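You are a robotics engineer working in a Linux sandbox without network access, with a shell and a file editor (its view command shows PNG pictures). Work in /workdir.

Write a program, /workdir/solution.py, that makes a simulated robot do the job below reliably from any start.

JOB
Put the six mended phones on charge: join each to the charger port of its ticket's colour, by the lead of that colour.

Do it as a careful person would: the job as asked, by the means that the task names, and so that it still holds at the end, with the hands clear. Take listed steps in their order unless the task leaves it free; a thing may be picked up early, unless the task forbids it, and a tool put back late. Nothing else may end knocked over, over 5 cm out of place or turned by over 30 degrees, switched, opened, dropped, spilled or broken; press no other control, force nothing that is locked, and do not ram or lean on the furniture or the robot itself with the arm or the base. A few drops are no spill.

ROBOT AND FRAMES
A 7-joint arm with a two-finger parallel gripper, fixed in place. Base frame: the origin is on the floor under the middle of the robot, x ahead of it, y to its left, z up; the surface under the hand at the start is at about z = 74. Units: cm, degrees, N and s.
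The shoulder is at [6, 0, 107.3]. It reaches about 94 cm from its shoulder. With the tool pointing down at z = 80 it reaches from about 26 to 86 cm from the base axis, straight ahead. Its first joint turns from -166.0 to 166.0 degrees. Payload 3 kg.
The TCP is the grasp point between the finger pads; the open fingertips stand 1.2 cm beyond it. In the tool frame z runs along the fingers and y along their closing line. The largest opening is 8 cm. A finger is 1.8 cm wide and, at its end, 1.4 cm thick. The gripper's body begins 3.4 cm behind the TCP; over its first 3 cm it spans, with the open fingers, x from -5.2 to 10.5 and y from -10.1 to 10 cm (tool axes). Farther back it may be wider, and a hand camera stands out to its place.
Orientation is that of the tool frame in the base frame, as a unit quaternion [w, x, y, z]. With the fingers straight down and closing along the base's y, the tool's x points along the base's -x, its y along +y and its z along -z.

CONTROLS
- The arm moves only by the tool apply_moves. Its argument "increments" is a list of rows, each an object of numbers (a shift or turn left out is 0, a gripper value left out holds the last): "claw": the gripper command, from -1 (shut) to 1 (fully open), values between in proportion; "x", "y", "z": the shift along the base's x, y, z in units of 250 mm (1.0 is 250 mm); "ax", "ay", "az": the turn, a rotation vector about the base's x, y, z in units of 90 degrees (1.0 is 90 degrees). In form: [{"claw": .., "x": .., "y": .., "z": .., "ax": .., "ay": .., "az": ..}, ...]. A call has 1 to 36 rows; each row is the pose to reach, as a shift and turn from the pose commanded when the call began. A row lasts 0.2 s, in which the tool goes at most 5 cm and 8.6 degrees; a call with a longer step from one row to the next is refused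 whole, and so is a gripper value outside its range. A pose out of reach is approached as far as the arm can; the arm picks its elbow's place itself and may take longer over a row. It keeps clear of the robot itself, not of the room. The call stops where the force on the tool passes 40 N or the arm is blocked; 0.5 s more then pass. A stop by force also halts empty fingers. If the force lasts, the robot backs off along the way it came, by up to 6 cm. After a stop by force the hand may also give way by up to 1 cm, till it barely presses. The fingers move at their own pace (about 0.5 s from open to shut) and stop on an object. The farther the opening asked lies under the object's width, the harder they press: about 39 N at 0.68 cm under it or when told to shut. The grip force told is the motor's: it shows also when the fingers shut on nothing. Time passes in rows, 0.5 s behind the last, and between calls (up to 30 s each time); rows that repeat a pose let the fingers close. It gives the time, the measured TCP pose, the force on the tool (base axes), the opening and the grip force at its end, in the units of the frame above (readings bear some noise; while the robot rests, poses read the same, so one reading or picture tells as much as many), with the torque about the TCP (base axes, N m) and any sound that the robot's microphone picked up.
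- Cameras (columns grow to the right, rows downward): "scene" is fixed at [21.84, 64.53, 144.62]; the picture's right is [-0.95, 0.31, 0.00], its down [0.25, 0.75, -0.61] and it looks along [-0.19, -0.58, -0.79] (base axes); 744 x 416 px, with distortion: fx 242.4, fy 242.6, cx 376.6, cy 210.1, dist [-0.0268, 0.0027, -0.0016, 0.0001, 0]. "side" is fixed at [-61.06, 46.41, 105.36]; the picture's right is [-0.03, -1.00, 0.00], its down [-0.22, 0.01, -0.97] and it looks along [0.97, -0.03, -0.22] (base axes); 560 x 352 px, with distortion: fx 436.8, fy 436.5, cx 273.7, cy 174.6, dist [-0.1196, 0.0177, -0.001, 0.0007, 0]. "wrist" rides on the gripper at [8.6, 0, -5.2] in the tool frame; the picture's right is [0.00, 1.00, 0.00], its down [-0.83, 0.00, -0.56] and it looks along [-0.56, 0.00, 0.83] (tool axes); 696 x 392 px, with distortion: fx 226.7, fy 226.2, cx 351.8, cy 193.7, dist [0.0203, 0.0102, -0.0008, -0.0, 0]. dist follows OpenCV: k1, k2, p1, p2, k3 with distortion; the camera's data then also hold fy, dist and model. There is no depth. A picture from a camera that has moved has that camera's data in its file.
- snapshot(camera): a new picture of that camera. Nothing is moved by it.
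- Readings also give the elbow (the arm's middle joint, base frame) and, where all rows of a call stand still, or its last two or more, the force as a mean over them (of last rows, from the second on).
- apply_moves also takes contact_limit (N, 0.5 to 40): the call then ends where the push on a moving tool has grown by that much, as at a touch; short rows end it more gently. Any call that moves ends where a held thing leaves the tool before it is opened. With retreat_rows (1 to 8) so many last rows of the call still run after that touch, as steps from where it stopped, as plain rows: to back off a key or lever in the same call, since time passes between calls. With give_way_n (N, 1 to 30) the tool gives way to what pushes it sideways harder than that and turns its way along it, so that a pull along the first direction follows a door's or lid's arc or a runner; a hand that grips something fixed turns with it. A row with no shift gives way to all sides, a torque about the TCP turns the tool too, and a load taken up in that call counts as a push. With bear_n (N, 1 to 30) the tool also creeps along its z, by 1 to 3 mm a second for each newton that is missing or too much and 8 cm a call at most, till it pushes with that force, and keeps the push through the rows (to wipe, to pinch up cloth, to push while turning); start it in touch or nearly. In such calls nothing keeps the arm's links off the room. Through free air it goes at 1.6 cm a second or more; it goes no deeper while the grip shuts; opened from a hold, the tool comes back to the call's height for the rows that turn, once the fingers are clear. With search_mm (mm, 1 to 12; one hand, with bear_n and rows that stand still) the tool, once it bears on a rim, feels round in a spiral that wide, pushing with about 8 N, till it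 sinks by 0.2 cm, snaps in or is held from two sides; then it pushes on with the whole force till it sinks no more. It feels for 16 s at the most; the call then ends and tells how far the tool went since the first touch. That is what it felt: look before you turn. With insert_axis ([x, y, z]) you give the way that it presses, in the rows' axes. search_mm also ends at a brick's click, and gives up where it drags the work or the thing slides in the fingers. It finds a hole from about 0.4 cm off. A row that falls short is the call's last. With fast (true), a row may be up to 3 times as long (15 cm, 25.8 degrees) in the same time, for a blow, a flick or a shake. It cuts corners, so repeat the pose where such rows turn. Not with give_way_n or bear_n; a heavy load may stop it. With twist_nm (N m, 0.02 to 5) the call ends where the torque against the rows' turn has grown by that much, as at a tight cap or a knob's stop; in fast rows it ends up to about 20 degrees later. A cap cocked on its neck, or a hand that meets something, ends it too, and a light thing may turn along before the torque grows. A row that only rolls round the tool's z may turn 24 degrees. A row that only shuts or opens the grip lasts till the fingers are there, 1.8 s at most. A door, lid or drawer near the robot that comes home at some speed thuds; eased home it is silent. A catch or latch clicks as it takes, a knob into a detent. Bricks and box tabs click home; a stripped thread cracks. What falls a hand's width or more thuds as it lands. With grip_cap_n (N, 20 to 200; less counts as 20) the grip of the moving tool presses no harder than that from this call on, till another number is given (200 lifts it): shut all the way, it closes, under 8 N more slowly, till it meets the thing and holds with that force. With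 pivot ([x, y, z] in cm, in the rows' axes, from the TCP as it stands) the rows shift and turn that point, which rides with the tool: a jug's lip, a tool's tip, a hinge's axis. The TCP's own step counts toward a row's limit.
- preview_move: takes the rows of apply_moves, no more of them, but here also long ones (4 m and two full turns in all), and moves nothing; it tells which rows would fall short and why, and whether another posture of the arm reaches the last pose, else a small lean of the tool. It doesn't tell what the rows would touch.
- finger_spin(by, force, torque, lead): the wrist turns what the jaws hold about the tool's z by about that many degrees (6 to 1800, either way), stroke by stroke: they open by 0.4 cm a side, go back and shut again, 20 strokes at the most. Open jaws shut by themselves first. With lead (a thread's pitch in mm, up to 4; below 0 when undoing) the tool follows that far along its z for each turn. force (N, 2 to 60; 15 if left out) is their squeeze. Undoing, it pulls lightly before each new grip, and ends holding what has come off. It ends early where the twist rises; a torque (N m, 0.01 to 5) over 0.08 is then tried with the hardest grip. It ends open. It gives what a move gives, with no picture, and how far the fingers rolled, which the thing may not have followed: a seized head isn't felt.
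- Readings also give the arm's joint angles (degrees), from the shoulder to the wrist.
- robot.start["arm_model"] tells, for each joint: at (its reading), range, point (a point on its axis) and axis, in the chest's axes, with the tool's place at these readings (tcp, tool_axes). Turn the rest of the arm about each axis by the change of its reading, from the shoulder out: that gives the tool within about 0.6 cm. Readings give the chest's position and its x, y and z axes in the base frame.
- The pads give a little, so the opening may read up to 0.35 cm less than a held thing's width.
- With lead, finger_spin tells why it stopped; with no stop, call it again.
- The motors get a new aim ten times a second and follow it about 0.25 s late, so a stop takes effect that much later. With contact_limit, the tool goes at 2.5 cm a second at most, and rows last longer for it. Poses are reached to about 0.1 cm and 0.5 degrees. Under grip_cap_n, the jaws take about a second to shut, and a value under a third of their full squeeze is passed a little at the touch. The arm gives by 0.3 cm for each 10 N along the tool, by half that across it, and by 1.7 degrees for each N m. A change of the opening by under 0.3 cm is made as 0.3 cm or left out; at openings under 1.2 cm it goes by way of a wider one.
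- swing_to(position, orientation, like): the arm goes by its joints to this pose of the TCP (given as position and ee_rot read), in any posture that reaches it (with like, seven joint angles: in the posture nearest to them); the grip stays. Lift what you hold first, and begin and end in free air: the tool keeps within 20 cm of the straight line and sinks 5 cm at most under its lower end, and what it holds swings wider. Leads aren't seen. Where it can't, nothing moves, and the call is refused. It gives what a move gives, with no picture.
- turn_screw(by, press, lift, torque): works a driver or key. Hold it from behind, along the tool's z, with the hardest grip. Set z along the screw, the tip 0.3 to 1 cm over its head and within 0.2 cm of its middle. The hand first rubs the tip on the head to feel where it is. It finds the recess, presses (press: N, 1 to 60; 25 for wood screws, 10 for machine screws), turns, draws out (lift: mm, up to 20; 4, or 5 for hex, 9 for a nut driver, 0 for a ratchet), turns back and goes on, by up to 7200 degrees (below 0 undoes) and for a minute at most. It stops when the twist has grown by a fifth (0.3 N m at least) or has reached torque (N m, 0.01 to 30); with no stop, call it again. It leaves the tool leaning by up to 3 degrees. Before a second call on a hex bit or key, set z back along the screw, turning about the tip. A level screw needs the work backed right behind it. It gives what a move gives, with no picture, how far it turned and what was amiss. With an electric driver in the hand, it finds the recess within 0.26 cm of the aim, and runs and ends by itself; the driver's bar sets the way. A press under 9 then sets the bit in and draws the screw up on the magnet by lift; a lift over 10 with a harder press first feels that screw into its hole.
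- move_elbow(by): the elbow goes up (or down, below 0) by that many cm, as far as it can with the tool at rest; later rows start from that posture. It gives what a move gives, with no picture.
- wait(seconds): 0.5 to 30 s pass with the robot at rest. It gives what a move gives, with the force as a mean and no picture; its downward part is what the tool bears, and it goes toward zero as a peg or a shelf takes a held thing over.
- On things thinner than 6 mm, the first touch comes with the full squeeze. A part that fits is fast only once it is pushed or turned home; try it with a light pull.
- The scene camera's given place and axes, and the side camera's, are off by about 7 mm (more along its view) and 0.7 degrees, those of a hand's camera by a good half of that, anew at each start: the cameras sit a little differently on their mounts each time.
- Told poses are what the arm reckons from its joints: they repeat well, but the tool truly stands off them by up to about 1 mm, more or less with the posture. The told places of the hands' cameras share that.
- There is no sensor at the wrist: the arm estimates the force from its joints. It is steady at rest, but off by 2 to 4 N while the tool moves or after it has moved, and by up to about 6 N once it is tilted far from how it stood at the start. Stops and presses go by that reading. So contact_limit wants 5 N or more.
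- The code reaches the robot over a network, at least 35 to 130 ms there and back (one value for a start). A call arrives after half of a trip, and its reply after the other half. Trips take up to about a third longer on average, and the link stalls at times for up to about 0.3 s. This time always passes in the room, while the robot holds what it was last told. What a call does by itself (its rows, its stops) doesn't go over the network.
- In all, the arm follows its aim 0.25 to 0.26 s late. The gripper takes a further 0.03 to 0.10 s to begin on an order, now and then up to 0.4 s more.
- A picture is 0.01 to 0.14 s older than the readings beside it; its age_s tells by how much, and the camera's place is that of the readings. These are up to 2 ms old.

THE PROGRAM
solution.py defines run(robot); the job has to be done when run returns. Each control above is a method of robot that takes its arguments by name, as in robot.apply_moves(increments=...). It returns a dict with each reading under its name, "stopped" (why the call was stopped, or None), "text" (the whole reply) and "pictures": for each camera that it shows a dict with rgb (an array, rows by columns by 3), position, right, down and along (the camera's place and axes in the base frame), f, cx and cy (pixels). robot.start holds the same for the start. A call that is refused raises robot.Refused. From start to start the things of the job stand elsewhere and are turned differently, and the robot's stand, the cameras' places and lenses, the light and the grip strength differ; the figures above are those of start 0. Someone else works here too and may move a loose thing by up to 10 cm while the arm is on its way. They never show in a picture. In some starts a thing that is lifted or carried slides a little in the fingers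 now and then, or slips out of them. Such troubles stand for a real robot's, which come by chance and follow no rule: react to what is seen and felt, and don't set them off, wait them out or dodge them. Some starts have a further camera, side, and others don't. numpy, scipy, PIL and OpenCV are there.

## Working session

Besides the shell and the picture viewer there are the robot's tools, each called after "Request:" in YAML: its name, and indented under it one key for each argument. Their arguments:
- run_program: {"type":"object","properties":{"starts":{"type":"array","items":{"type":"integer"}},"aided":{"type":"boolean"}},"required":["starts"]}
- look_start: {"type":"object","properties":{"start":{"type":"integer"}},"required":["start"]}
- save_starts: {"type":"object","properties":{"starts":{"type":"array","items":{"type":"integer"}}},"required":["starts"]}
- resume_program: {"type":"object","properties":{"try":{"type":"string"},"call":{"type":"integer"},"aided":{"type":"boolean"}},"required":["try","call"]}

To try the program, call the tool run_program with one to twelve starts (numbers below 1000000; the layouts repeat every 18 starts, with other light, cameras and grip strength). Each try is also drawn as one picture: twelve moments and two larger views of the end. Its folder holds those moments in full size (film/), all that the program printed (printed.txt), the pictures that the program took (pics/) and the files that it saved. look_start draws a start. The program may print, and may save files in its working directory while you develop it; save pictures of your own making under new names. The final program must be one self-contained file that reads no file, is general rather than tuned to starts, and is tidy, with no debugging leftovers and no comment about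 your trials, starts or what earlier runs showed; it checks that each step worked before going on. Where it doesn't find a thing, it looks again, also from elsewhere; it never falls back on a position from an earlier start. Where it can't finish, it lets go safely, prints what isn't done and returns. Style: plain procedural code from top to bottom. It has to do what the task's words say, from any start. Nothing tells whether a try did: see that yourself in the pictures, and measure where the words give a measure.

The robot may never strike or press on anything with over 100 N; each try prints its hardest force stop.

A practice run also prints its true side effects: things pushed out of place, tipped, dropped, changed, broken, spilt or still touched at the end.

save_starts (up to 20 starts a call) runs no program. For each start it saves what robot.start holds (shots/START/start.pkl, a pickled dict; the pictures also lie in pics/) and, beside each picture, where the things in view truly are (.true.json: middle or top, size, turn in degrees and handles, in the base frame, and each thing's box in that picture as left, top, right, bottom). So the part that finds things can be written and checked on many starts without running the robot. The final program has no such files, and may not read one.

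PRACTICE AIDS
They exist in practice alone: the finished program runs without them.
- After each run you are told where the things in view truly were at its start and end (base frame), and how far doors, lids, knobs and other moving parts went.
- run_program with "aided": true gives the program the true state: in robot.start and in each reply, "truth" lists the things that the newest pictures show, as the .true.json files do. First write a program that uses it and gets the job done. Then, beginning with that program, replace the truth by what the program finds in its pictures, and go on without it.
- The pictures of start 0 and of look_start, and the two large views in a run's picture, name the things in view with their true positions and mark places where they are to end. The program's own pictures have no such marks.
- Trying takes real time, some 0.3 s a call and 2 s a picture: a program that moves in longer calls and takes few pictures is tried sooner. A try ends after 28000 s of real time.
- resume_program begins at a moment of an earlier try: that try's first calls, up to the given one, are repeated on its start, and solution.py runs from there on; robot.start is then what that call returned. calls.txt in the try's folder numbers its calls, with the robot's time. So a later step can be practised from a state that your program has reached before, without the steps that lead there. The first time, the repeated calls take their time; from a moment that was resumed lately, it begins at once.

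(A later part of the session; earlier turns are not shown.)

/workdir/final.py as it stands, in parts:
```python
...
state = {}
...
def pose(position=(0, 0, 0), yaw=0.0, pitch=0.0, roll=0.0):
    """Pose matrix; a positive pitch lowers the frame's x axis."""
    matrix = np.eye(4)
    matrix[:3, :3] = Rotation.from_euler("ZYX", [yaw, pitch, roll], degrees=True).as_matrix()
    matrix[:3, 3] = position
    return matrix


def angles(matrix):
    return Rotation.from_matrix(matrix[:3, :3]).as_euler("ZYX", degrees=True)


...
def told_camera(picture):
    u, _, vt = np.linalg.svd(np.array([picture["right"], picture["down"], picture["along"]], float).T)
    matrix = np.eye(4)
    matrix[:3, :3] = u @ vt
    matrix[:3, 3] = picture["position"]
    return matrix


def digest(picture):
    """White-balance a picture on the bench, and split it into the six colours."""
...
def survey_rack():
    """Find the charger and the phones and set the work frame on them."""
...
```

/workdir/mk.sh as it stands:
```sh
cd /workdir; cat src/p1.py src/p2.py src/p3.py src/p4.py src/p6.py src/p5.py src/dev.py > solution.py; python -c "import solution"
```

Request:
run_program:
  starts: [4012,4016,4032,4053,4074,4095,4116,4137,4147,4166,4180,4205]

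```text
start 4012: the program ran to its end; ended at 1584 s after 1330 calls; force stops 0; side effects: none; picture: runs/045_start4012/film.png
truly, at the start (base frame, cm): yellow lead middle [15.5, 50.6, 74.2]; wide yellow plug middle [21.8, 61.3, 74.4], turned -43.0 degrees; slim yellow plug middle [25.6, 57.8, 74.3], turned -43.0 degrees; red lead middle [-1.1, 69.5, 74.3]; wide red plug middle [6.7, 79.1, 74.4], turned -48.0 degrees; slim red plug middle [9.8, 75.4, 74.3], turned -51.0 degrees; green lead middle [22.1, 34.2, 74.3]; wide green plug middle [30.7, 42.3, 74.4], turned -62.0 degrees; slim green plug middle [34.0, 39.0, 74.3], turned -56.0 degrees; purple lead middle [4.9, 65.3, 74.2]; wide purple plug middle [16.7, 69.3, 74.4], turned -80.0 degrees; slim purple plug middle [17.2, 64.2, 74.3], turned -84.0 degrees; orange lead middle [42.5, 23.7, 74.2]; wide orange plug middle [43.2, 36.1, 74.4], turned -15.0 degrees; slim orange plug middle [48.2, 34.8, 74.3], turned -15.0 degrees; blue lead middle [20.8, 38.4, 74.3]
truly, at the end (base frame, cm): yellow lead middle [14.2, 66.5, 76.1]; wide yellow plug middle [30.9, 61.4, 76.4], turned -45.0 degrees; slim yellow plug middle [9.3, 83.1, 76.6], turned -44.0 degrees; red lead middle [14.0, 64.0, 75.1]; wide red plug middle [26.5, 65.8, 76.4], turned -47.0 degrees; slim red plug middle [15.4, 77.0, 76.6], turned -44.0 degrees; green lead middle [20.3, 57.8, 75.3]; wide green plug middle [33.1, 59.1, 76.4], turned -42.0 degrees; slim green plug middle [21.5, 70.9, 76.6], turned -45.0 degrees; purple lead middle [32.0, 43.3, 75.1]; wide purple plug middle [37.5, 54.7, 76.4], turned -43.0 degrees; slim purple plug middle [42.7, 49.7, 76.6], turned -45.0 degrees; orange lead middle [31.9,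 46.8, 75.0]; wide orange plug middle [28.6, 63.6, 76.4], turned -48.0 degrees; slim orange plug middle [48.7, 43.7, 76.6], turned -46.0 degrees; blue lead middle [38.0, 40.3, 75.4]

start 4016: the program ran to its end; ended at 1725 s after 1421 calls; force stops 0; side effects: none; picture: runs/045_start4016/film.png
truly, at the start (base frame, cm): yellow lead middle [19.7, 44.1, 74.3]; wide yellow plug middle [19.8, 56.5, 74.4], turned -13.0 degrees; slim yellow plug middle [24.9, 55.3, 74.3], turned -11.0 degrees; red lead middle [-4.8, 66.0, 74.4]; wide red plug middle [-1.6, 77.5, 74.4], turned -35.0 degrees; slim red plug middle [3.6, 75.8, 74.3], turned -31.0 degrees; green lead middle [30.1, 31.3, 74.2]; wide green plug middle [37.3, 41.4, 74.4], turned -48.0 degrees; slim green plug middle [40.8, 37.5, 74.3], turned -48.0 degrees; purple lead middle [-3.4, 61.4, 74.2]; wide purple plug middle [7.0, 68.6, 74.4], turned -67.0 degrees; slim purple plug middle [8.5, 63.5, 74.3], turned -65.0 degrees; orange lead middle [46.9, 16.1, 74.2]; wide orange plug middle [46.5, 28.6, 74.4], turned -10.0 degrees; slim orange plug middle [51.7, 27.6, 74.3], turned -10.0 degrees; blue lead middle [18.8, 41.5, 74.4]
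truly, at the end (base frame, cm): yellow lead middle [11.2, 63.3, 76.4]; wide yellow plug middle [27.3, 57.9, 76.4], turned -46.0 degrees; slim yellow plug middle [5.7, 79.6, 76.6], turned -44.0 degrees; red lead middle [9.9, 61.1, 75.1]; wide red plug middle [22.9, 62.2, 76.4], turned -46.0 degrees; slim red plug middle [11.8, 73.5, 76.6], turned -44.0 degrees; green lead middle [16.4, 54.2, 75.2]; wide green plug middle [29.4, 55.7, 76.4], turned -49.0 degrees; slim green plug middle [17.9, 67.4, 76.6], turned -44.0 degrees; purple lead middle [28.4, 39.8, 75.0]; wide purple plug middle [34.0, 51.2, 76.4], turned -42.0 degrees; slim purple plug middle [39.1, 46.2, 76.6], turned -45.0 degrees; orange lead middle [28.4, 43.1, 75.0]; wide orange plug middle [25.2, 60.0, 76.4], turned -43.0 degrees; slim orange plug middle [45.2, 40.1, 76.6], turned -46.0 degrees; blue lead middle [34.4, 36.9, 75.2]

start 4032: the program ran to its end; ended at 1468 s after 1130 calls; force stops 0; side effects: none; picture: runs/045_start4032/film.png
truly, at the start (base frame, cm): yellow lead middle [13.6, 55.9, 74.2]; wide yellow plug middle [24.8, 61.3, 74.4], turned -77.0 degrees; slim yellow plug middle [26.0, 56.2, 74.3], turned -77.0 degrees; red lead middle [-4.4, 61.1, 74.3]; wide red plug middle [2.2, 71.4, 74.4], turned -41.0 degrees; slim red plug middle [6.0, 68.1, 74.3], turned -45.0 degrees; green lead middle [27.2, 32.8, 74.3]; wide green plug middle [37.1, 40.1, 74.5], turned -66.0 degrees; slim green plug middle [39.5, 35.2, 74.3], turned -65.0 degrees; purple lead middle [6.7, 62.3, 74.3]; wide purple plug middle [16.7, 69.3, 74.4], turned -65.0 degrees; slim purple plug middle [19.0, 64.6, 74.3], turned -65.0 degrees; orange lead middle [47.8, 19.9, 74.2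]; wide orange plug middle [50.8, 31.9, 74.4], turned -26.0 degrees; slim orange plug middle [55.5, 29.6, 74.3], turned -27.0 degrees; blue lead middle [29.5, 38.5, 74.3]
truly, at the end (base frame, cm): yellow lead middle [17.7, 63.0, 76.0]; wide yellow plug middle [34.4, 57.9, 76.3], turned -45.0 degrees; slim yellow plug middle [12.8, 79.6, 76.6], turned -44.0 degrees; red lead middle [16.9, 61.2, 75.2]; wide red plug middle [30.0, 62.3, 76.4], turned -46.0 degrees; slim red plug middle [18.9, 73.5, 76.6], turned -45.0 degrees; green lead middle [23.4, 54.4, 75.3]; wide green plug middle [36.5, 55.7, 76.5], turned -48.0 degrees; slim green plug middle [25.0, 67.4, 76.6], turned -44.0 degrees; purple lead middle [35.0, 40.3, 75.1]; wide purple plug middle [41.0, 51.2, 76.4], turned -42.0 degrees; slim purple plug middle [46.2, 46.2, 76.6], turned -45.0 degrees; orange lead middle [35.4, 43.2, 75.0]; wide orange plug middle [32.2, 60.0, 76.4], turned -45.0 degrees; slim orange plug middle [52.2, 40.2, 76.6], turned -46.0 degrees; blue lead middle [41.4, 36.8, 75.4]

start 4053: the program ran to its end; ended at 1479 s after 1178 calls; force stops 0; side effects: none; picture: runs/045_start4053/film.png
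truly, at the start (base frame, cm): yellow lead middle [12.7, 51.3, 74.2]; wide yellow plug middle [22.6, 59.4, 74.4], turned -59.0 degrees; slim yellow plug middle [24.0, 54.8, 74.3], turned -63.0 degrees; red lead middle [5.9, 63.0, 74.3]; wide red plug middle [5.7, 75.5, 74.4], turned -11.0 degrees; slim red plug middle [10.7, 74.4, 74.3], turned -12.0 degrees; green lead middle [34.5, 25.6, 74.2]; wide green plug middle [37.4, 37.6, 74.4], turned -26.0 degrees; slim green plug middle [42.1, 35.3, 74.3], turned -26.0 degrees; purple lead middle [8.3, 57.1, 74.3]; wide purple plug middle [15.5, 67.2, 74.4], turned -44.0 degrees; slim purple plug middle [19.0, 63.4, 74.3], turned -48.0 degrees; orange lead middle [42.9, 23.6, 74.2]; wide orange plug middle [47.9, 34.9, 74.4], turned -36.0 degrees; slim orange plug middle [52.1, 31.9, 74.3], turned -36.0 degrees; blue lead middle [20.5, 47.1, 74.2]
truly, at the end (base frame, cm): yellow lead middle [17.8, 63.1, 76.1]; wide yellow plug middle [34.4, 57.9, 76.4], turned -45.0 degrees; slim yellow plug middle [12.8, 79.6, 76.6], turned -45.0 degrees; red lead middle [17.3, 60.6, 75.1]; wide red plug middle [30.0, 62.2, 76.4], turned -46.0 degrees; slim red plug middle [18.9, 73.5, 76.6], turned -45.0 degrees; green lead middle [23.3, 54.7, 75.2]; wide green plug middle [36.5, 55.7, 76.4], turned -49.0 degrees; slim green plug middle [25.0, 67.4, 76.6], turned -43.0 degrees; purple lead middle [34.9, 40.4, 75.1]; wide purple plug middle [41.0, 51.2, 76.4], turned -43.0 degrees; slim purple plug middle [46.2, 46.2, 76.6], turned -45.0 degrees; orange lead middle [35.2, 43.4, 75.1]; wide orange plug middle [32.2, 60.0, 76.4], turned -46.0 degrees; slim orange plug middle [52.2, 40.1, 76.6], turned -46.0 degrees; blue lead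 middle [41.6, 36.7, 75.4]

start 4074: the program ran to its end; ended at 1436 s after 1130 calls; force stops 0; side effects: none; picture: runs/045_start4074/film.png
truly, at the start (base frame, cm): yellow lead middle [12.7, 41.2, 74.2]; wide yellow plug middle [17.8, 52.0, 74.4], turned -44.0 degrees; slim yellow plug middle [22.5, 49.4, 74.3], turned -39.0 degrees; red lead middle [-10.0, 65.6, 74.2]; wide red plug middle [1.3, 70.8, 74.4], turned -77.0 degrees; slim red plug middle [2.4, 65.7, 74.3], turned -77.0 degrees; green lead middle [29.8, 24.9, 74.2]; wide green plug middle [38.0, 34.2, 74.4], turned -54.0 degrees; slim green plug middle [41.1, 30.0, 74.3], turned -54.0 degrees; purple lead middle [3.1, 39.1, 74.0]; wide purple plug middle [11.1, 49.9, 74.4], turned -45.0 degrees; slim purple plug middle [14.2, 42.9, 74.4], turned -50.0 degrees; orange lead middle [32.4, 12.0, 74.1]; wide orange plug middle [37.8, 23.2, 74.4], turned -38.0 degrees; slim orange plug middle [41.9, 19.9, 74.3], turned -38.0 degrees; blue lead middle [19.4, 34.1, 74.2]
truly, at the end (base frame, cm): yellow lead middle [14.2, 59.4, 76.1]; wide yellow plug middle [30.9, 54.3, 76.4], turned -45.0 degrees; slim yellow plug middle [9.3, 76.0, 76.6], turned -45.0 degrees; red lead middle [13.5, 57.2, 75.1]; wide red plug middle [26.4, 58.7, 76.4], turned -47.0 degrees; slim red plug middle [15.3, 69.9, 76.6], turned -45.0 degrees; green lead middle [20.4, 50.3, 75.1]; wide green plug middle [33.1, 52.0, 76.3], turned -41.0 degrees; slim green plug middle [21.5, 63.8, 76.6], turned -44.0 degrees; purple lead middle [31.9, 36.3, 75.1]; wide purple plug middle [37.5, 47.6, 76.4], turned -42.0 degrees; slim purple plug middle [42.6, 42.7, 76.6], turned -45.0 degrees; orange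 lead middle [31.9, 39.7, 75.1]; wide orange plug middle [28.6, 56.5, 76.4], turned -47.0 degrees; slim orange plug middle [48.7, 36.6, 76.6], turned -46.0 degrees; blue lead middle [38.1, 33.2, 75.4]

start 4095: the program ran to its end; ended at 1772 s after 1354 calls; force stops 0; side effects: none; picture: runs/045_start4095/film.png
truly, at the start (base frame, cm): yellow lead middle [12.0, 41.5, 74.2]; wide yellow plug middle [22.2, 48.6, 74.4], turned -67.0 degrees; slim yellow plug middle [24.2, 43.8, 74.3], turned -67.0 degrees; red lead middle [-7.9, 66.8, 74.2]; wide red plug middle [2.9, 73.0, 74.4], turned -72.0 degrees; slim red plug middle [4.5, 68.0, 74.3], turned -72.0 degrees; green lead middle [30.2, 19.2, 74.4]; wide green plug middle [34.6, 31.3, 74.4], turned -33.0 degrees; slim green plug middle [39.2, 27.3, 74.3], turned -31.0 degrees; purple lead middle [1.2, 48.8, 74.2]; wide purple plug middle [7.8, 59.3, 74.4], turned -44.0 degrees; slim purple plug middle [11.5, 55.6, 74.3], turned -44.0 degrees; orange lead middle [30.8, 16.6, 74.3]; wide orange plug middle [40.9, 23.8, 74.5], turned -59.0 degrees; slim orange plug middle [42.9, 19.0, 74.3], turned -63.0 degrees; blue lead middle [28.9, 31.5, 74.2]
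truly, at the end (base frame, cm): yellow lead middle [14.2, 59.3, 76.1]; wide yellow plug middle [30.9, 54.3, 76.4], turned -45.0 degrees; slim yellow plug middle [9.3, 76.0, 76.6], turned -44.0 degrees; red lead middle [13.4, 57.3, 75.1]; wide red plug middle [26.5, 58.7, 76.4], turned -46.0 degrees; slim red plug middle [15.4, 69.9, 76.6], turned -44.0 degrees; green lead middle [19.5, 51.5, 75.2]; wide green plug middle [33.0, 52.2, 76.4], turned -49.0 degrees; slim green plug middle [21.5, 63.8, 76.6], turned -44.0 degrees; purple lead middle [31.0, 37.3, 75.1]; wide purple plug middle [37.5, 47.7, 76.4], turned -43.0 degrees; slim purple plug middle [42.6, 42.7, 76.6], turned -46.0 degrees; orange lead middle [31.8, 39.7, 75.2]; wide orange plug middle [28.7, 56.5, 76.4], turned -45.0 degrees; slim orange plug middle [48.7, 36.6, 76.6], turned -46.0 degrees; blue lead middle [37.7, 33.9, 75.5]

start 4116: the program ran to its end; ended at 1706 s after 1370 calls; force stops 0; side effects: none; picture: runs/045_start4116/film.png
truly, at the start (base frame, cm): yellow lead middle [39.9, 8.6, 74.2]; wide yellow plug middle [52.2, 6.7, 74.4], turned -111.0 degrees; slim yellow plug middle [50.3, 1.8, 74.3], turned -111.0 degrees; red lead middle [30.2, 33.2, 74.2]; wide red plug middle [41.9, 28.9, 74.4], turned -122.0 degrees; slim red plug middle [39.1, 24.5, 74.3], turned -122.0 degrees; green lead middle [32.1, -16.9, 74.2]; wide green plug middle [43.2, -11.5, 74.4], turned -76.0 degrees; slim green plug middle [44.5, -16.5, 74.3], turned -76.0 degrees; purple lead middle [36.4, 21.3, 74.2]; wide purple plug middle [47.6, 15.9, 74.4], turned -128.0 degrees; slim purple plug middle [44.4, 11.8, 74.3], turned -128.0 degrees; orange lead middle [35.9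, -38.5, 74.2]; wide orange plug middle [46.2, -31.5, 74.4], turned -68.0 degrees; slim orange plug middle [48.1, -36.3, 74.3], turned -68.0 degrees; blue lead middle [38.0, -6.6, 74.2]
truly, at the end (base frame, cm): yellow lead middle [47.6, 16.9, 76.1]; wide yellow plug middle [55.2, 1.5, 76.4], turned -90.0 degrees; slim yellow plug middle [55.3, 32.2, 76.6], turned -89.0 degrees; red lead middle [45.0, 16.1, 75.0]; wide red plug middle [55.2, 7.8, 76.4], turned -92.0 degrees; slim red plug middle [55.3, 23.6, 76.6], turned -90.0 degrees; green lead middle [45.1, 7.3, 75.1]; wide green plug middle [55.2, -1.4, 76.4], turned -94.0 degrees; slim green plug middle [55.3, 14.9, 76.6], turned -89.0 degrees; purple lead middle [43.3, -11.5, 75.0]; wide purple plug middle [55.2, -7.8, 76.4], turned -88.0 degrees; slim purple plug middle [55.3, -15.0, 76.6], turned -90.0 degrees; orange lead middle [45.5, -9.6, 75.0]; wide orange plug middle [55.2, 4.6, 76.4], turned -88.0 degrees; slim orange plug middle [55.3, -23.5, 76.6], turned -91.0 degrees; blue lead middle [48.2, -17.4, 75.6]

start 4137: the program ran to its end; ended at 1608 s after 1257 calls; force stops 0; side effects: none; picture: runs/045_start4137/film.png
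truly, at the start (base frame, cm): yellow lead middle [15.8, 50.2, 74.2]; wide yellow plug middle [25.8, 57.5, 74.4], turned -66.0 degrees; slim yellow plug middle [27.9, 52.7, 74.3], turned -66.0 degrees; red lead middle [-2.0, 58.8, 74.3]; wide red plug middle [2.5, 70.4, 74.4], turned -34.0 degrees; slim red plug middle [6.7, 67.6, 74.4], turned -35.0 degrees; green lead middle [29.0, 24.2, 74.2]; wide green plug middle [34.0, 36.8, 74.4], turned -29.0 degrees; slim green plug middle [36.6, 32.0, 74.4], turned -27.0 degrees; purple lead middle [5.4, 60.2, 74.3]; wide purple plug middle [16.6, 65.7, 74.4], turned -75.0 degrees; slim purple plug middle [17.8, 60.6, 74.3], turned -76.0 degrees; orange lead middle [35.6, 21.5, 74.2]; wide orange plug middle [42.9, 31.5, 74.4], turned -44.0 degrees; slim orange plug middle [46.4, 27.7, 74.3], turned -49.0 degrees; blue lead middle [29.2, 35.8, 74.2]
truly, at the end (base frame, cm): yellow lead middle [18.2, 63.2, 76.0]; wide yellow plug middle [34.5, 57.8, 76.4], turned -42.0 degrees; slim yellow plug middle [12.8, 79.6, 76.6], turned -44.0 degrees; red lead middle [16.7, 61.4, 75.2]; wide red plug middle [30.0, 62.3, 76.4], turned -47.0 degrees; slim red plug middle [18.9, 73.4, 76.6], turned -44.0 degrees; green lead middle [23.4, 54.5, 75.2]; wide green plug middle [36.5, 55.7, 76.4], turned -48.0 degrees; slim green plug middle [25.0, 67.4, 76.6], turned -45.0 degrees; purple lead middle [35.5, 40.7, 75.1]; wide purple plug middle [41.0, 51.2, 76.4], turned 137.0 degrees; slim purple plug middle [46.2, 46.2, 76.6], turned 135.0 degrees; orange lead middle [35.4, 43.3, 75.4]; wide orange plug middle [32.2, 60.0, 76.4], turned -44.0 degrees; slim orange plug middle [52.3, 40.1, 76.6], turned -46.0 degrees; blue lead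 middle [41.3, 37.1, 75.4]

start 4147: the program ran to its end; ended at 1381 s after 1196 calls; force stops 0; side effects: none; picture: runs/045_start4147/film.png
truly, at the start (base frame, cm): yellow lead middle [19.7, 51.7, 74.2]; wide yellow plug middle [20.2, 64.2, 74.4], turned -14.0 degrees; slim yellow plug middle [25.2, 62.8, 74.3], turned -14.0 degrees; red lead middle [-3.8, 54.3, 74.1]; wide red plug middle [2.2, 65.4, 74.4], turned -40.0 degrees; slim red plug middle [5.6, 61.9, 74.4], turned -38.0 degrees; green lead middle [28.2, 31.3, 74.2]; wide green plug middle [34.0, 42.1, 74.4], turned -48.0 degrees; slim green plug middle [38.3, 38.9, 74.3], turned -42.0 degrees; purple lead middle [6.1, 63.7, 74.2]; wide purple plug middle [13.0, 74.0, 74.4], turned -45.0 degrees; slim purple plug middle [16.5, 70.2, 74.3], turned -45.0 degrees; orange lead middle [34.0, 18.1, 74.1]; wide orange plug middle [38.8, 29.6, 74.4], turned -34.0 degrees; slim orange plug middle [43.0, 26.7, 74.3], turned -34.0 degrees; blue lead middle [29.8, 40.0, 74.3]
truly, at the end (base frame, cm): yellow lead middle [14.2, 66.5, 76.0]; wide yellow plug middle [30.9, 61.4, 76.4], turned -46.0 degrees; slim yellow plug middle [9.3, 83.1, 76.6], turned -44.0 degrees; red lead middle [13.2, 64.6, 75.1]; wide red plug middle [26.5, 65.8, 76.4], turned -46.0 degrees; slim red plug middle [15.4, 77.0, 76.6], turned -44.0 degrees; green lead middle [19.9, 58.2, 75.3]; wide green plug middle [33.1, 59.1, 76.4], turned -42.0 degrees; slim green plug middle [21.4, 70.9, 76.6], turned -44.0 degrees; purple lead middle [31.7, 43.6, 75.1]; wide purple plug middle [37.5, 54.7, 76.4], turned -43.0 degrees; slim purple plug middle [42.6, 49.7, 76.6], turned -45.0 degrees; orange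 lead middle [31.9, 46.9, 75.0]; wide orange plug middle [28.6, 63.6, 76.3], turned -49.0 degrees; slim orange plug middle [48.7, 43.6, 76.6], turned -46.0 degrees; blue lead middle [38.1, 40.1, 75.3]

start 4166: the program ran to its end; ended at 1310 s after 1105 calls; force stops 0; side effects: none; picture: runs/045_start4166/film.png
truly, at the start (base frame, cm): yellow lead middle [12.0, 53.9, 74.2]; wide yellow plug middle [22.8, 60.3, 74.4], turned -66.0 degrees; slim yellow plug middle [24.2, 55.2, 74.3], turned -68.0 degrees; red lead middle [0.5, 64.3, 74.2]; wide red plug middle [2.4, 76.6, 74.4], turned -21.0 degrees; slim red plug middle [7.3, 74.7, 74.3], turned -21.0 degrees; green lead middle [25.1, 32.1, 74.3]; wide green plug middle [30.7, 43.2, 74.4], turned -39.0 degrees; slim green plug middle [34.7, 39.9, 74.3], turned -39.0 degrees; purple lead middle [5.4, 55.0, 74.3]; wide purple plug middle [8.1, 68.6, 74.4], turned -19.0 degrees; slim purple plug middle [12.4, 63.4, 74.4], turned -14.0 degrees; orange lead middle [38.9, 23.1, 74.2]; wide orange plug middle [45.3, 33.8, 74.4], turned -43.0 degrees; slim orange plug middle [49.1, 30.2, 74.3], turned -43.0 degrees; blue lead middle [30.0, 40.7, 74.2]
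truly, at the end (base frame, cm): yellow lead middle [14.2, 66.6, 76.0]; wide yellow plug middle [30.9, 61.4, 76.4], turned -45.0 degrees; slim yellow plug middle [9.2, 83.1, 76.6], turned -44.0 degrees; red lead middle [13.5, 64.3, 75.1]; wide red plug middle [26.5, 65.8, 76.4], turned -45.0 degrees; slim red plug middle [15.3, 77.1, 76.6], turned -45.0 degrees; green lead middle [19.8, 58.5, 75.4]; wide green plug middle [33.1, 59.1, 76.4], turned -41.0 degrees; slim green plug middle [21.4, 70.9, 76.6], turned -44.0 degrees; purple lead middle [31.9, 43.4, 75.1]; wide purple plug middle [37.5, 54.7, 76.4], turned -42.0 degrees; slim purple plug middle [42.6, 49.7, 76.6], turned -45.0 degrees; orange lead middle [31.9, 46.8, 75.0]; wide orange plug middle [28.6, 63.6, 76.3], turned -48.0 degrees; slim orange plug middle [48.7, 43.7, 76.6], turned -46.0 degrees; blue lead middle [38.0, 40.3, 75.3]

start 4180: the program ran to its end; ended at 1346 s after 1150 calls; force stops 0; side effects: none; picture: runs/045_start4180/film.png
truly, at the start (base frame, cm): yellow lead middle [12.0, 52.0, 74.4]; wide yellow plug middle [22.6, 58.5, 74.4], turned -71.0 degrees; slim yellow plug middle [24.3, 53.7, 74.3], turned -72.0 degrees; red lead middle [-3.9, 57.8, 74.2]; wide red plug middle [-1.3, 70.0, 74.4], turned -24.0 degrees; slim red plug middle [3.4, 67.8, 74.3], turned -24.0 degrees; green lead middle [25.1, 33.8, 74.2]; wide green plug middle [35.5, 40.6, 74.4], turned -68.0 degrees; slim green plug middle [37.5, 35.3, 74.3], turned -64.0 degrees; purple lead middle [11.1, 53.8, 74.3]; wide purple plug middle [13.1, 66.4, 74.4], turned -25.0 degrees; slim purple plug middle [17.8, 63.8, 74.4], turned -19.0 degrees; orange lead middle [35.9, 32.2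, 74.3]; wide orange plug middle [40.8, 42.5, 74.4], turned -50.0 degrees; slim orange plug middle [47.1, 39.8, 74.3], turned -49.0 degrees; blue lead middle [22.1, 47.8, 74.2]
truly, at the end (base frame, cm): yellow lead middle [14.2, 66.5, 76.0]; wide yellow plug middle [30.9, 61.4, 76.4], turned -45.0 degrees; slim yellow plug middle [9.3, 83.1, 76.6], turned -44.0 degrees; red lead middle [13.6, 64.2, 75.1]; wide red plug middle [26.4, 65.8, 76.4], turned -47.0 degrees; slim red plug middle [15.4, 77.0, 76.6], turned -44.0 degrees; green lead middle [19.7, 58.4, 75.3]; wide green plug middle [33.0, 59.2, 76.4], turned -49.0 degrees; slim green plug middle [21.4, 70.9, 76.6], turned -44.0 degrees; purple lead middle [31.6, 43.8, 75.1]; wide purple plug middle [37.5, 54.7, 76.4], turned -43.0 degrees; slim purple plug middle [42.6, 49.7, 76.6], turned -45.0 degrees; orange lead middle [31.9, 46.7, 75.0]; wide orange plug middle [28.7, 63.5, 76.4], turned -45.0 degrees; slim orange plug middle [48.7, 43.6, 76.6], turned -46.0 degrees; blue lead middle [38.1, 40.2, 75.3]

start 4205: the program ran to its end; ended at 1632 s after 1411 calls; force stops 0; side effects: none; picture: runs/045_start4205/film.png
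truly, at the start (base frame, cm): yellow lead middle [30.6, 44.0, 74.2]; wide yellow plug middle [32.9, 55.1, 74.4], turned -6.0 degrees; slim yellow plug middle [38.1, 54.5, 74.3], turned -6.0 degrees; red lead middle [6.3, 50.7, 74.0]; wide red plug middle [12.9, 61.2, 74.4], turned -44.0 degrees; slim red plug middle [16.6, 57.5, 74.3], turned -44.0 degrees; green lead middle [41.1, 24.4, 74.2]; wide green plug middle [45.8, 35.9, 74.4], turned -34.0 degrees; slim green plug middle [50.1, 32.9, 74.3], turned -34.0 degrees; purple lead middle [14.0, 57.4, 74.3]; wide purple plug middle [23.0, 66.6, 74.4], turned -68.0 degrees; slim purple plug middle [24.9, 61.7, 74.3], turned -68.0 degrees; orange lead middle [53.7, 21.1, 74.2]; wide orange plug middle [61.4, 30.8, 74.4], turned -51.0 degrees; slim orange plug middle [64.7, 26.8, 74.3], turned -51.0 degrees; blue lead middle [32.1, 35.9, 74.2]
truly, at the end (base frame, cm): yellow lead middle [25.7, 62.1, 76.2]; wide yellow plug middle [41.5, 57.9, 76.4], turned -45.0 degrees; slim yellow plug middle [20.2, 78.9, 76.5], turned -20.0 degrees; red lead middle [24.5, 60.5, 75.1]; wide red plug middle [37.1, 62.3, 76.4], turned -45.0 degrees; slim red plug middle [25.9, 73.5, 76.6], turned -44.0 degrees; green lead middle [30.7, 54.7, 74.9]; wide green plug middle [43.7, 55.6, 76.3], turned -42.0 degrees; slim green plug middle [32.0, 67.4, 76.6], turned -44.0 degrees; purple lead middle [44.0, 38.8, 75.1]; wide purple plug middle [48.1, 51.2, 76.4], turned -41.0 degrees; slim purple plug middle [53.3, 46.2, 76.6], turned -45.0 degrees; orange lead middle [42.4, 43.3, 75.1]; wide orange plug middle [39.3, 60.0, 76.4], turned -45.0 degrees; slim orange plug middle [59.3, 40.1, 76.6], turned -46.0 degrees; blue lead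 middle [48.6, 36.7, 75.4]
Not done: the slim yellow plug is not in its socket.
```

```bash
cd /workdir; diff final.py solution.py && echo same; python t_end.py '045*'; cat > t_seq.py <<'E'
import glob,json,numpy as np,pickle,sys,cv2
import final as F
run='runs/'+sys.argv[1]
mount=pickle.load(open('runs/037_start444/w010.pkl','rb'))['state']['told_mount']
fs=sorted(glob.glob(run+'/pics/*wrist.png'),key=lambda f:int(f.split('/')[-1].split('_')[0]))
def load(f):
    p=json.load(open(f[:-3]+'json')); p['rgb']=cv2.imread(f)[:,:,::-1].copy(); return p
def view(f):
    p=load(f); v=F.digest(p); v['rgb']=p['rgb']; v['hand_in_base']=F.told_camera(p)@np.linalg.inv(mount); return v
F.move=F.travel=lambda *a,**k:True; F.reachable=lambda o,off=np.eye(4):o; F.hand=lambda:F.pose([30,30,20]); F.needed_lean=lambda *a:3
it=iter(fs[1:]); F.state.update(frame=F.pose([0,0,74.]),told_mount=mount,mount=mount,home=set())
F.look=lambda:view(next(it)); F.survey_rack(); fr=F.state['frame']
calls=[l.split() for l in open(run+'/calls.txt')]
snaps=[(int(c[0]),float(c[1])) for c in calls if c[-1]=='snapshot']
if __name__=='__main__':
  for i,(f,(n,t),(n2,t2)) in enumerate(zip(fs[1:],snaps,snaps[1:]+[(0,0)])):
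    h=np.linalg.inv(fr)@F.told_camera(json.load(open(f[:-3]+'json')))@np.linalg.inv(mount)
    if h[2,3]<5.5 or (h[2,3]<9 and h[0,3]>-3.5 and h[1,3]>30 and abs(F.angles(h)[0]-90)<10): print(i+1,f.split('/')[-1],n,t,h[:3,3].round(1),F.angles(h).round(),' '.join(f'{float(b[1])-float(a[1]):.1f}' for a,b in zip(calls[n-1:n2-1],calls[n:n2]) if b[-1]=='apply_moves'))
E
python t_seq.py 045_start4205
```

```text
same
32 161_wrist.png 137 192.9 [-5.5 14.9  3.7] [-0. -3. -0.] 1.8 1.8 1.2 1.0 1.0 1.0 1.0 1.0 1.0 1.0 1.0 1.0 1.0 1.2 1.8 1.8 1.0 3.2 3.2
40 222_wrist.png 192 273.4 [-5.5 -1.6  3.6] [-0. -3.  0.] 1.6 1.6 1.2 1.0 1.0 1.0 1.0 1.0 1.0 1.1 1.0 1.0 1.0 1.0 1.0 1.1 2.3 1.8 1.0 3.2 3.2
48 285_wrist.png 250 361.2 [-5.5  4.7  3.7] [-0. -4. -0.] 1.7 1.6 1.2 1.0 1.0 1.0 1.0 1.0 1.0 1.0 1.0 1.0 1.0 1.0 1.2 1.6 2.0 1.0 3.2 3.2
56 345_wrist.png 307 429.6 [ -5.4 -23.6   3.7] [-0. -3.  0.] 1.8 1.6 1.2 1.0 1.0 1.0 1.0 1.0 1.0 1.0 1.0 1.0 1.2 1.4 2.1 1.0 3.2 3.2
71 463_wrist.png 420 583.4 [-5.5 -7.7  3.6] [-0. -4.  0.] 1.7 1.6 1.2 1.0 1.0 1.0 1.0 1.0 1.0 1.0 1.0 1.0 1.0 1.0 1.0 1.0 1.2 1.2 1.8 1.0 3.2 3.2
79 533_wrist.png 487 669.1 [ -5.4 -15.    3.9] [-0. -3. -0.] 1.7 1.9 1.1 1.0 1.0 1.0 1.0 1.0 1.0 1.0 1.0 1.0 1.0 1.0 1.2 2.3 2.0 1.0 3.2 3.2
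101 691_wrist.png 640 872.6 [-5.5 -4.6  3.5] [-0. -4.  0.] 1.6 1.6 1.2 1.0 1.0 1.0 1.0 1.0 1.0 1.0 1.0 1.0 1.0 1.0 1.0 1.2 1.2 2.0 1.0 3.2 3.2
109 758_wrist.png 706 948.0 [ -5.4 -32.1   4.1] [-0. -3. -0.] 1.7 1.8 1.2 1.0 1.0 1.0 1.1 1.0 1.0 1.0 1.0 1.0 1.0 1.0 1.0 1.2 1.8 1.8 1.0 3.2 3.2
124 871_wrist.png 816 1077.1 [-5.5 23.5  3.8] [ 0. -3.  0.] 1.8 1.6 1.2 1.0 1.0 1.0 1.0 1.0 1.0 1.0 1.0 1.0 1.0 1.2 1.8 1.8 1.0 3.2 3.2
132 927_wrist.png 871 1151.2 [-5.4  7.8  3.3] [-0. -4.  0.] 1.7 1.6 1.2 1.0 1.0 1.0 1.0 1.0 1.0 1.0 1.0 1.0 1.0 1.0 1.0 1.2 1.2 2.0 1.0 3.2 3.3
147 1039_wrist.png 981 1280.4 [-5.5 32.2  3.7] [ 0. -6.  0.] 1.7 1.6 1.2 1.0 1.0 1.0 1.0 1.0 1.0 1.0 1.0 1.0 1.0 1.2 1.4 1.8 1.0 3.2 3.3
162 1135_wrist.png 1076 1395.8 [-5.5  1.6  3.5] [ 0. -5. -0.] 1.5 1.4 1.2 1.6 1.4 1.8 1.4 1.6 1.0 1.0 1.0 1.0 1.0 1.0 1.0 1.0 1.0 1.0 1.0 1.0 1.0 1.2 1.7 1.9 1.0 3.2 3.2
168 1186_wrist.png 1126 1444.6 [-3.1 34.1  8. ] [ 87.  11. -12.] 2.0
185 1265_wrist.png 1204 1511.1 [-3.  34.1  8. ] [ 87.  11. -12.] 2.2
202 1322_wrist.png 1261 1544.7 [-3.  34.2  8. ] [ 87.  10. -12.] 2.0
219 1381_wrist.png 1319 1578.4 [-3.1 34.1  8. ] [ 87.  10. -12.] 2.0
236 1438_wrist.png 1376 1611.6 [-3.1 34.3  8. ] [ 87.  10. -12.] 2.0Traceback (most recent call last):
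  File "/workdir/t_end.py", line 14, in <module>
    F.look=lambda:view(next(it)); F.survey_rack()
                                  ~~~~~~~~~~~~~^^
  File "/workdir/final.py", line 479, in survey_rack
    sight_phones()
    ~~~~~~~~~~~~^^
  File "/workdir/final.py", line 505, in sight_phones
    view = look_from(pose([-3.0, 0, 4.0]) @ socket @ pose(pitch=-needed_lean(colour, "slim")))
                                                                 ~~~~~~~~~~~^^^^^^^^^^^^^^^^
  File "/workdir/final.py", line 822, in needed_lean
    return next((lean for lean in range(3, 21, 3) if in_reach(beyond @ pose(pitch=-lean))), 21)
  File "/workdir/final.py", line 822, in <genexpr>
    return next((lean for lean in range(3, 21, 3) if in_reach(beyond @ pose(pitch=-lean))), 21)
                                                     ~~~~~~~~^^^^^^^^^^^^^^^^^^^^^^^^^^^^
  File "/workdir/final.py", line 148, in in_reach
    and "would fall short" not in state["robot"].preview_move(increments=[row_to(matrix)]))
                                  ~~~~~^^^^^^^^^
KeyError: 'robot'
```

View /workdir/runs/045_start4205/film.png

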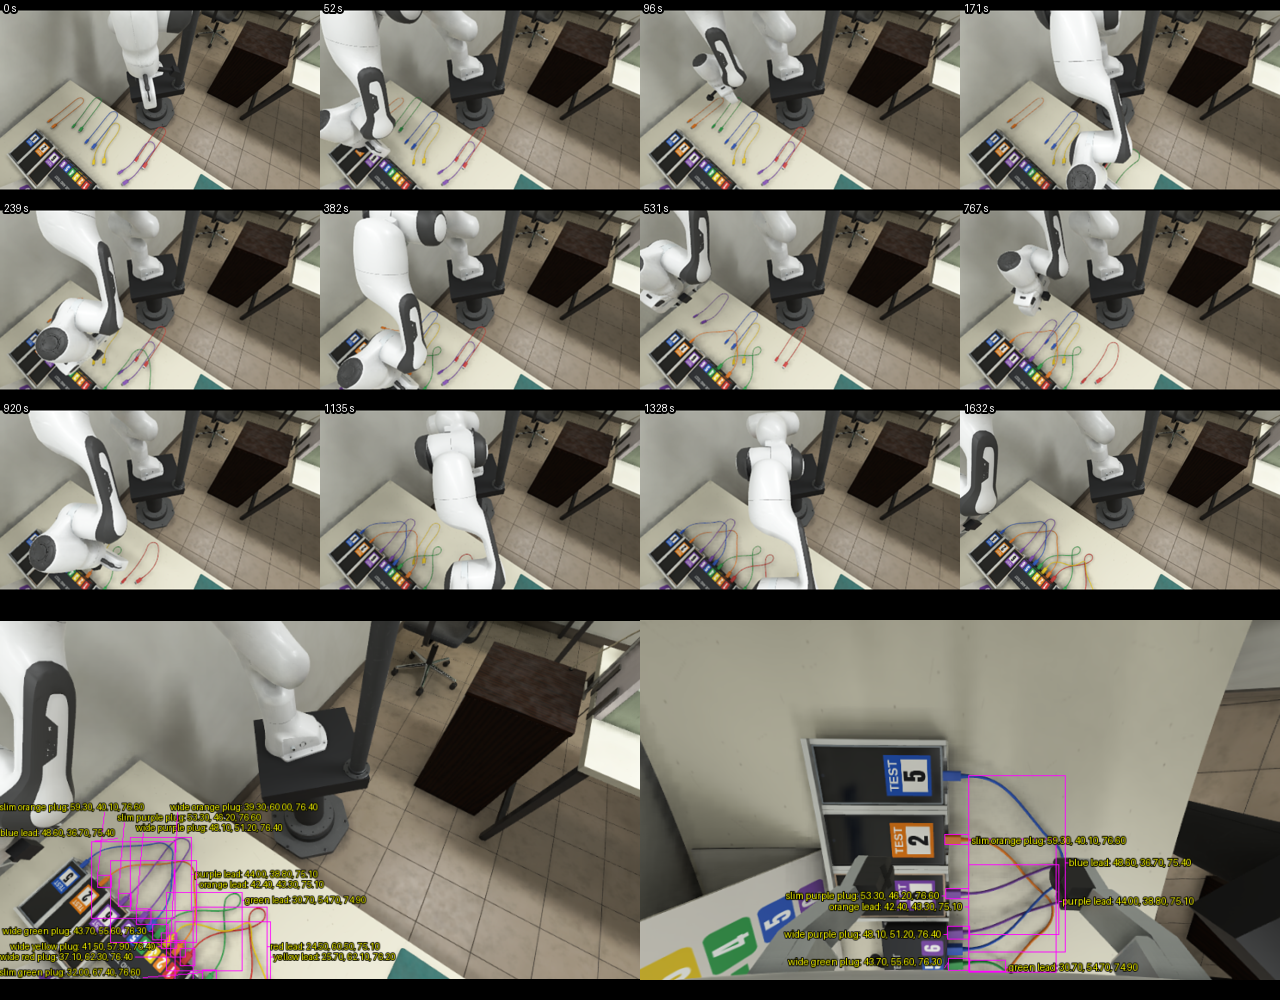

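```bash
cd /workdir; sed -i 's/^F.move=F.travel=lambda/F.needed_lean=lambda *a:3\nF.move=F.travel=lambda/' t_end.py t_end3.py; python t_end.py '045*'; cat > t_show.py <<'E'
from t_seq import *
ims=[]
for i in map(int,sys.argv[2:]):
    v=view(fs[i]); im=v['rgb'][:,:,::-1].copy(); cv2.putText(im,str(i),(5,18),0,.6,(255,0,255),2); ims.append(im)
while len(ims)%3: ims.append(ims[-1]*0)
cv2.imwrite('v/a.png',np.vstack([np.hstack(ims[i:i+3]) for i in range(0,len(ims),3)]))
E
python t_show.py 045_start4205 147 148 149 153 154 155 156 160 161 162 163 164 168 185 236
```

```text
start4012  Sy-07/+1 Sr-07/+2 Sg-07/+0 Wr+05/-1 Wo+09/-2 Wy+01/+0 Wg+07/+3 Wb+05/+2 Wp+06/+2 Sp-05/+1 So-11/-0 Sb-08/+0
start4016  Sy-08/+1 Sr-08/+1 Sg-10/-0 Wr+08/-0 Wo+08/+2 Wy+03/+0 Wg+09/-3 Wb+06/+1 Wp+09/+3 Sp-07/+1 So-13/-1 Sb-10/+0
start4032  Sy-09/+0 Sr-07/+0 Sg-06/+1 Wr+03/-0 Wo+12/-0 Wy+06/+1 Wg+08/-3 Wb+05/+2 Wp+09/+2 Sp-05/+0 So-08/-1 Sb-09/-0
start4053  Sy-11/+1 Sr-09/+1 Sg-06/+1 Wr+05/-1 Wo+12/-1 Wy+06/+0 Wg+08/-3 Wb+06/+2 Wp+06/+2 Sp-04/+0 So-09/-0 Sb-06/+0
start4074  Sy+02/+1 Sr-08/+0 Sg-09/+1 Wr+06/-2 Wo+09/-2 Wy+08/-0 Wg+11/+4 Wb+05/+1 Wp+07/+2 Sp-05/+1 So-10/-0 Sb-05/-0
start4095  Sy-12/+1 Sr-09/+1 Sg-10/+2 Wr+06/-1 Wo+09/+0 Wy+03/+0 Wg+08/-3 Wb+07/+1 Wp+07/+2 Sp-05/-0 So-13/-0 Sb-09/-0
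start4116  Sy-10/+1 Sr-08/+1 Sg-08/+1 Wr+06/-1 Wo+08/+3 Wy+06/-0 Wg+08/-3 Wb+05/+0 Wp+07/+3 Sp-05/+0 So-09/-1 Sb-05/-3
start4137  Sy-10/+1 Sr-07/+1 Sg-10/+0 Wr+05/-2 Wo+03/+1 Wy+06/+3 Wg+08/-3 Wb+03/+1 Wp+07/+3 Sp-04/+1 So-11/+0 Sb-08/-1
start4147  Sy-06/+1 Sr-09/+1 Sg-08/+0 Wr+07/-1 Wo+12/-3 Wy+08/+0 Wg+08/+2 Wb+06/+2 Wp+07/+2 Sp-04/+1 So-12/-0 Sb-07/-1
start4166  Sy-07/+0 Sr-07/+0 Sg-08/+1 Wr+01/+0 Wo+14/-1 Wy+06/-0 Wg+09/+3 Wb+03/+1 Wp+09/+3 Sp-07/+1 So-12/-0 Sb-10/+0
start4180  Sy-01/+1 Sr+01/+1 Sg-04/+2 Wr+08/-2 Wo+10/+1 Wy+04/+1 Wg+09/-3 Wb+06/+1 Wp+05/+2 Sp-04/+1 So-10/-0 Sb-06/+0
start4205  Sy?? Sr-08/+1 Sg-05/+1 Wr+03/-0 Wo+03/+0 Wy+03/+1 Wg+14/+3 Wb+04/+2 Wp+10/+4 Sp-04/+1 So-09/-1 Sb-08/-0
```

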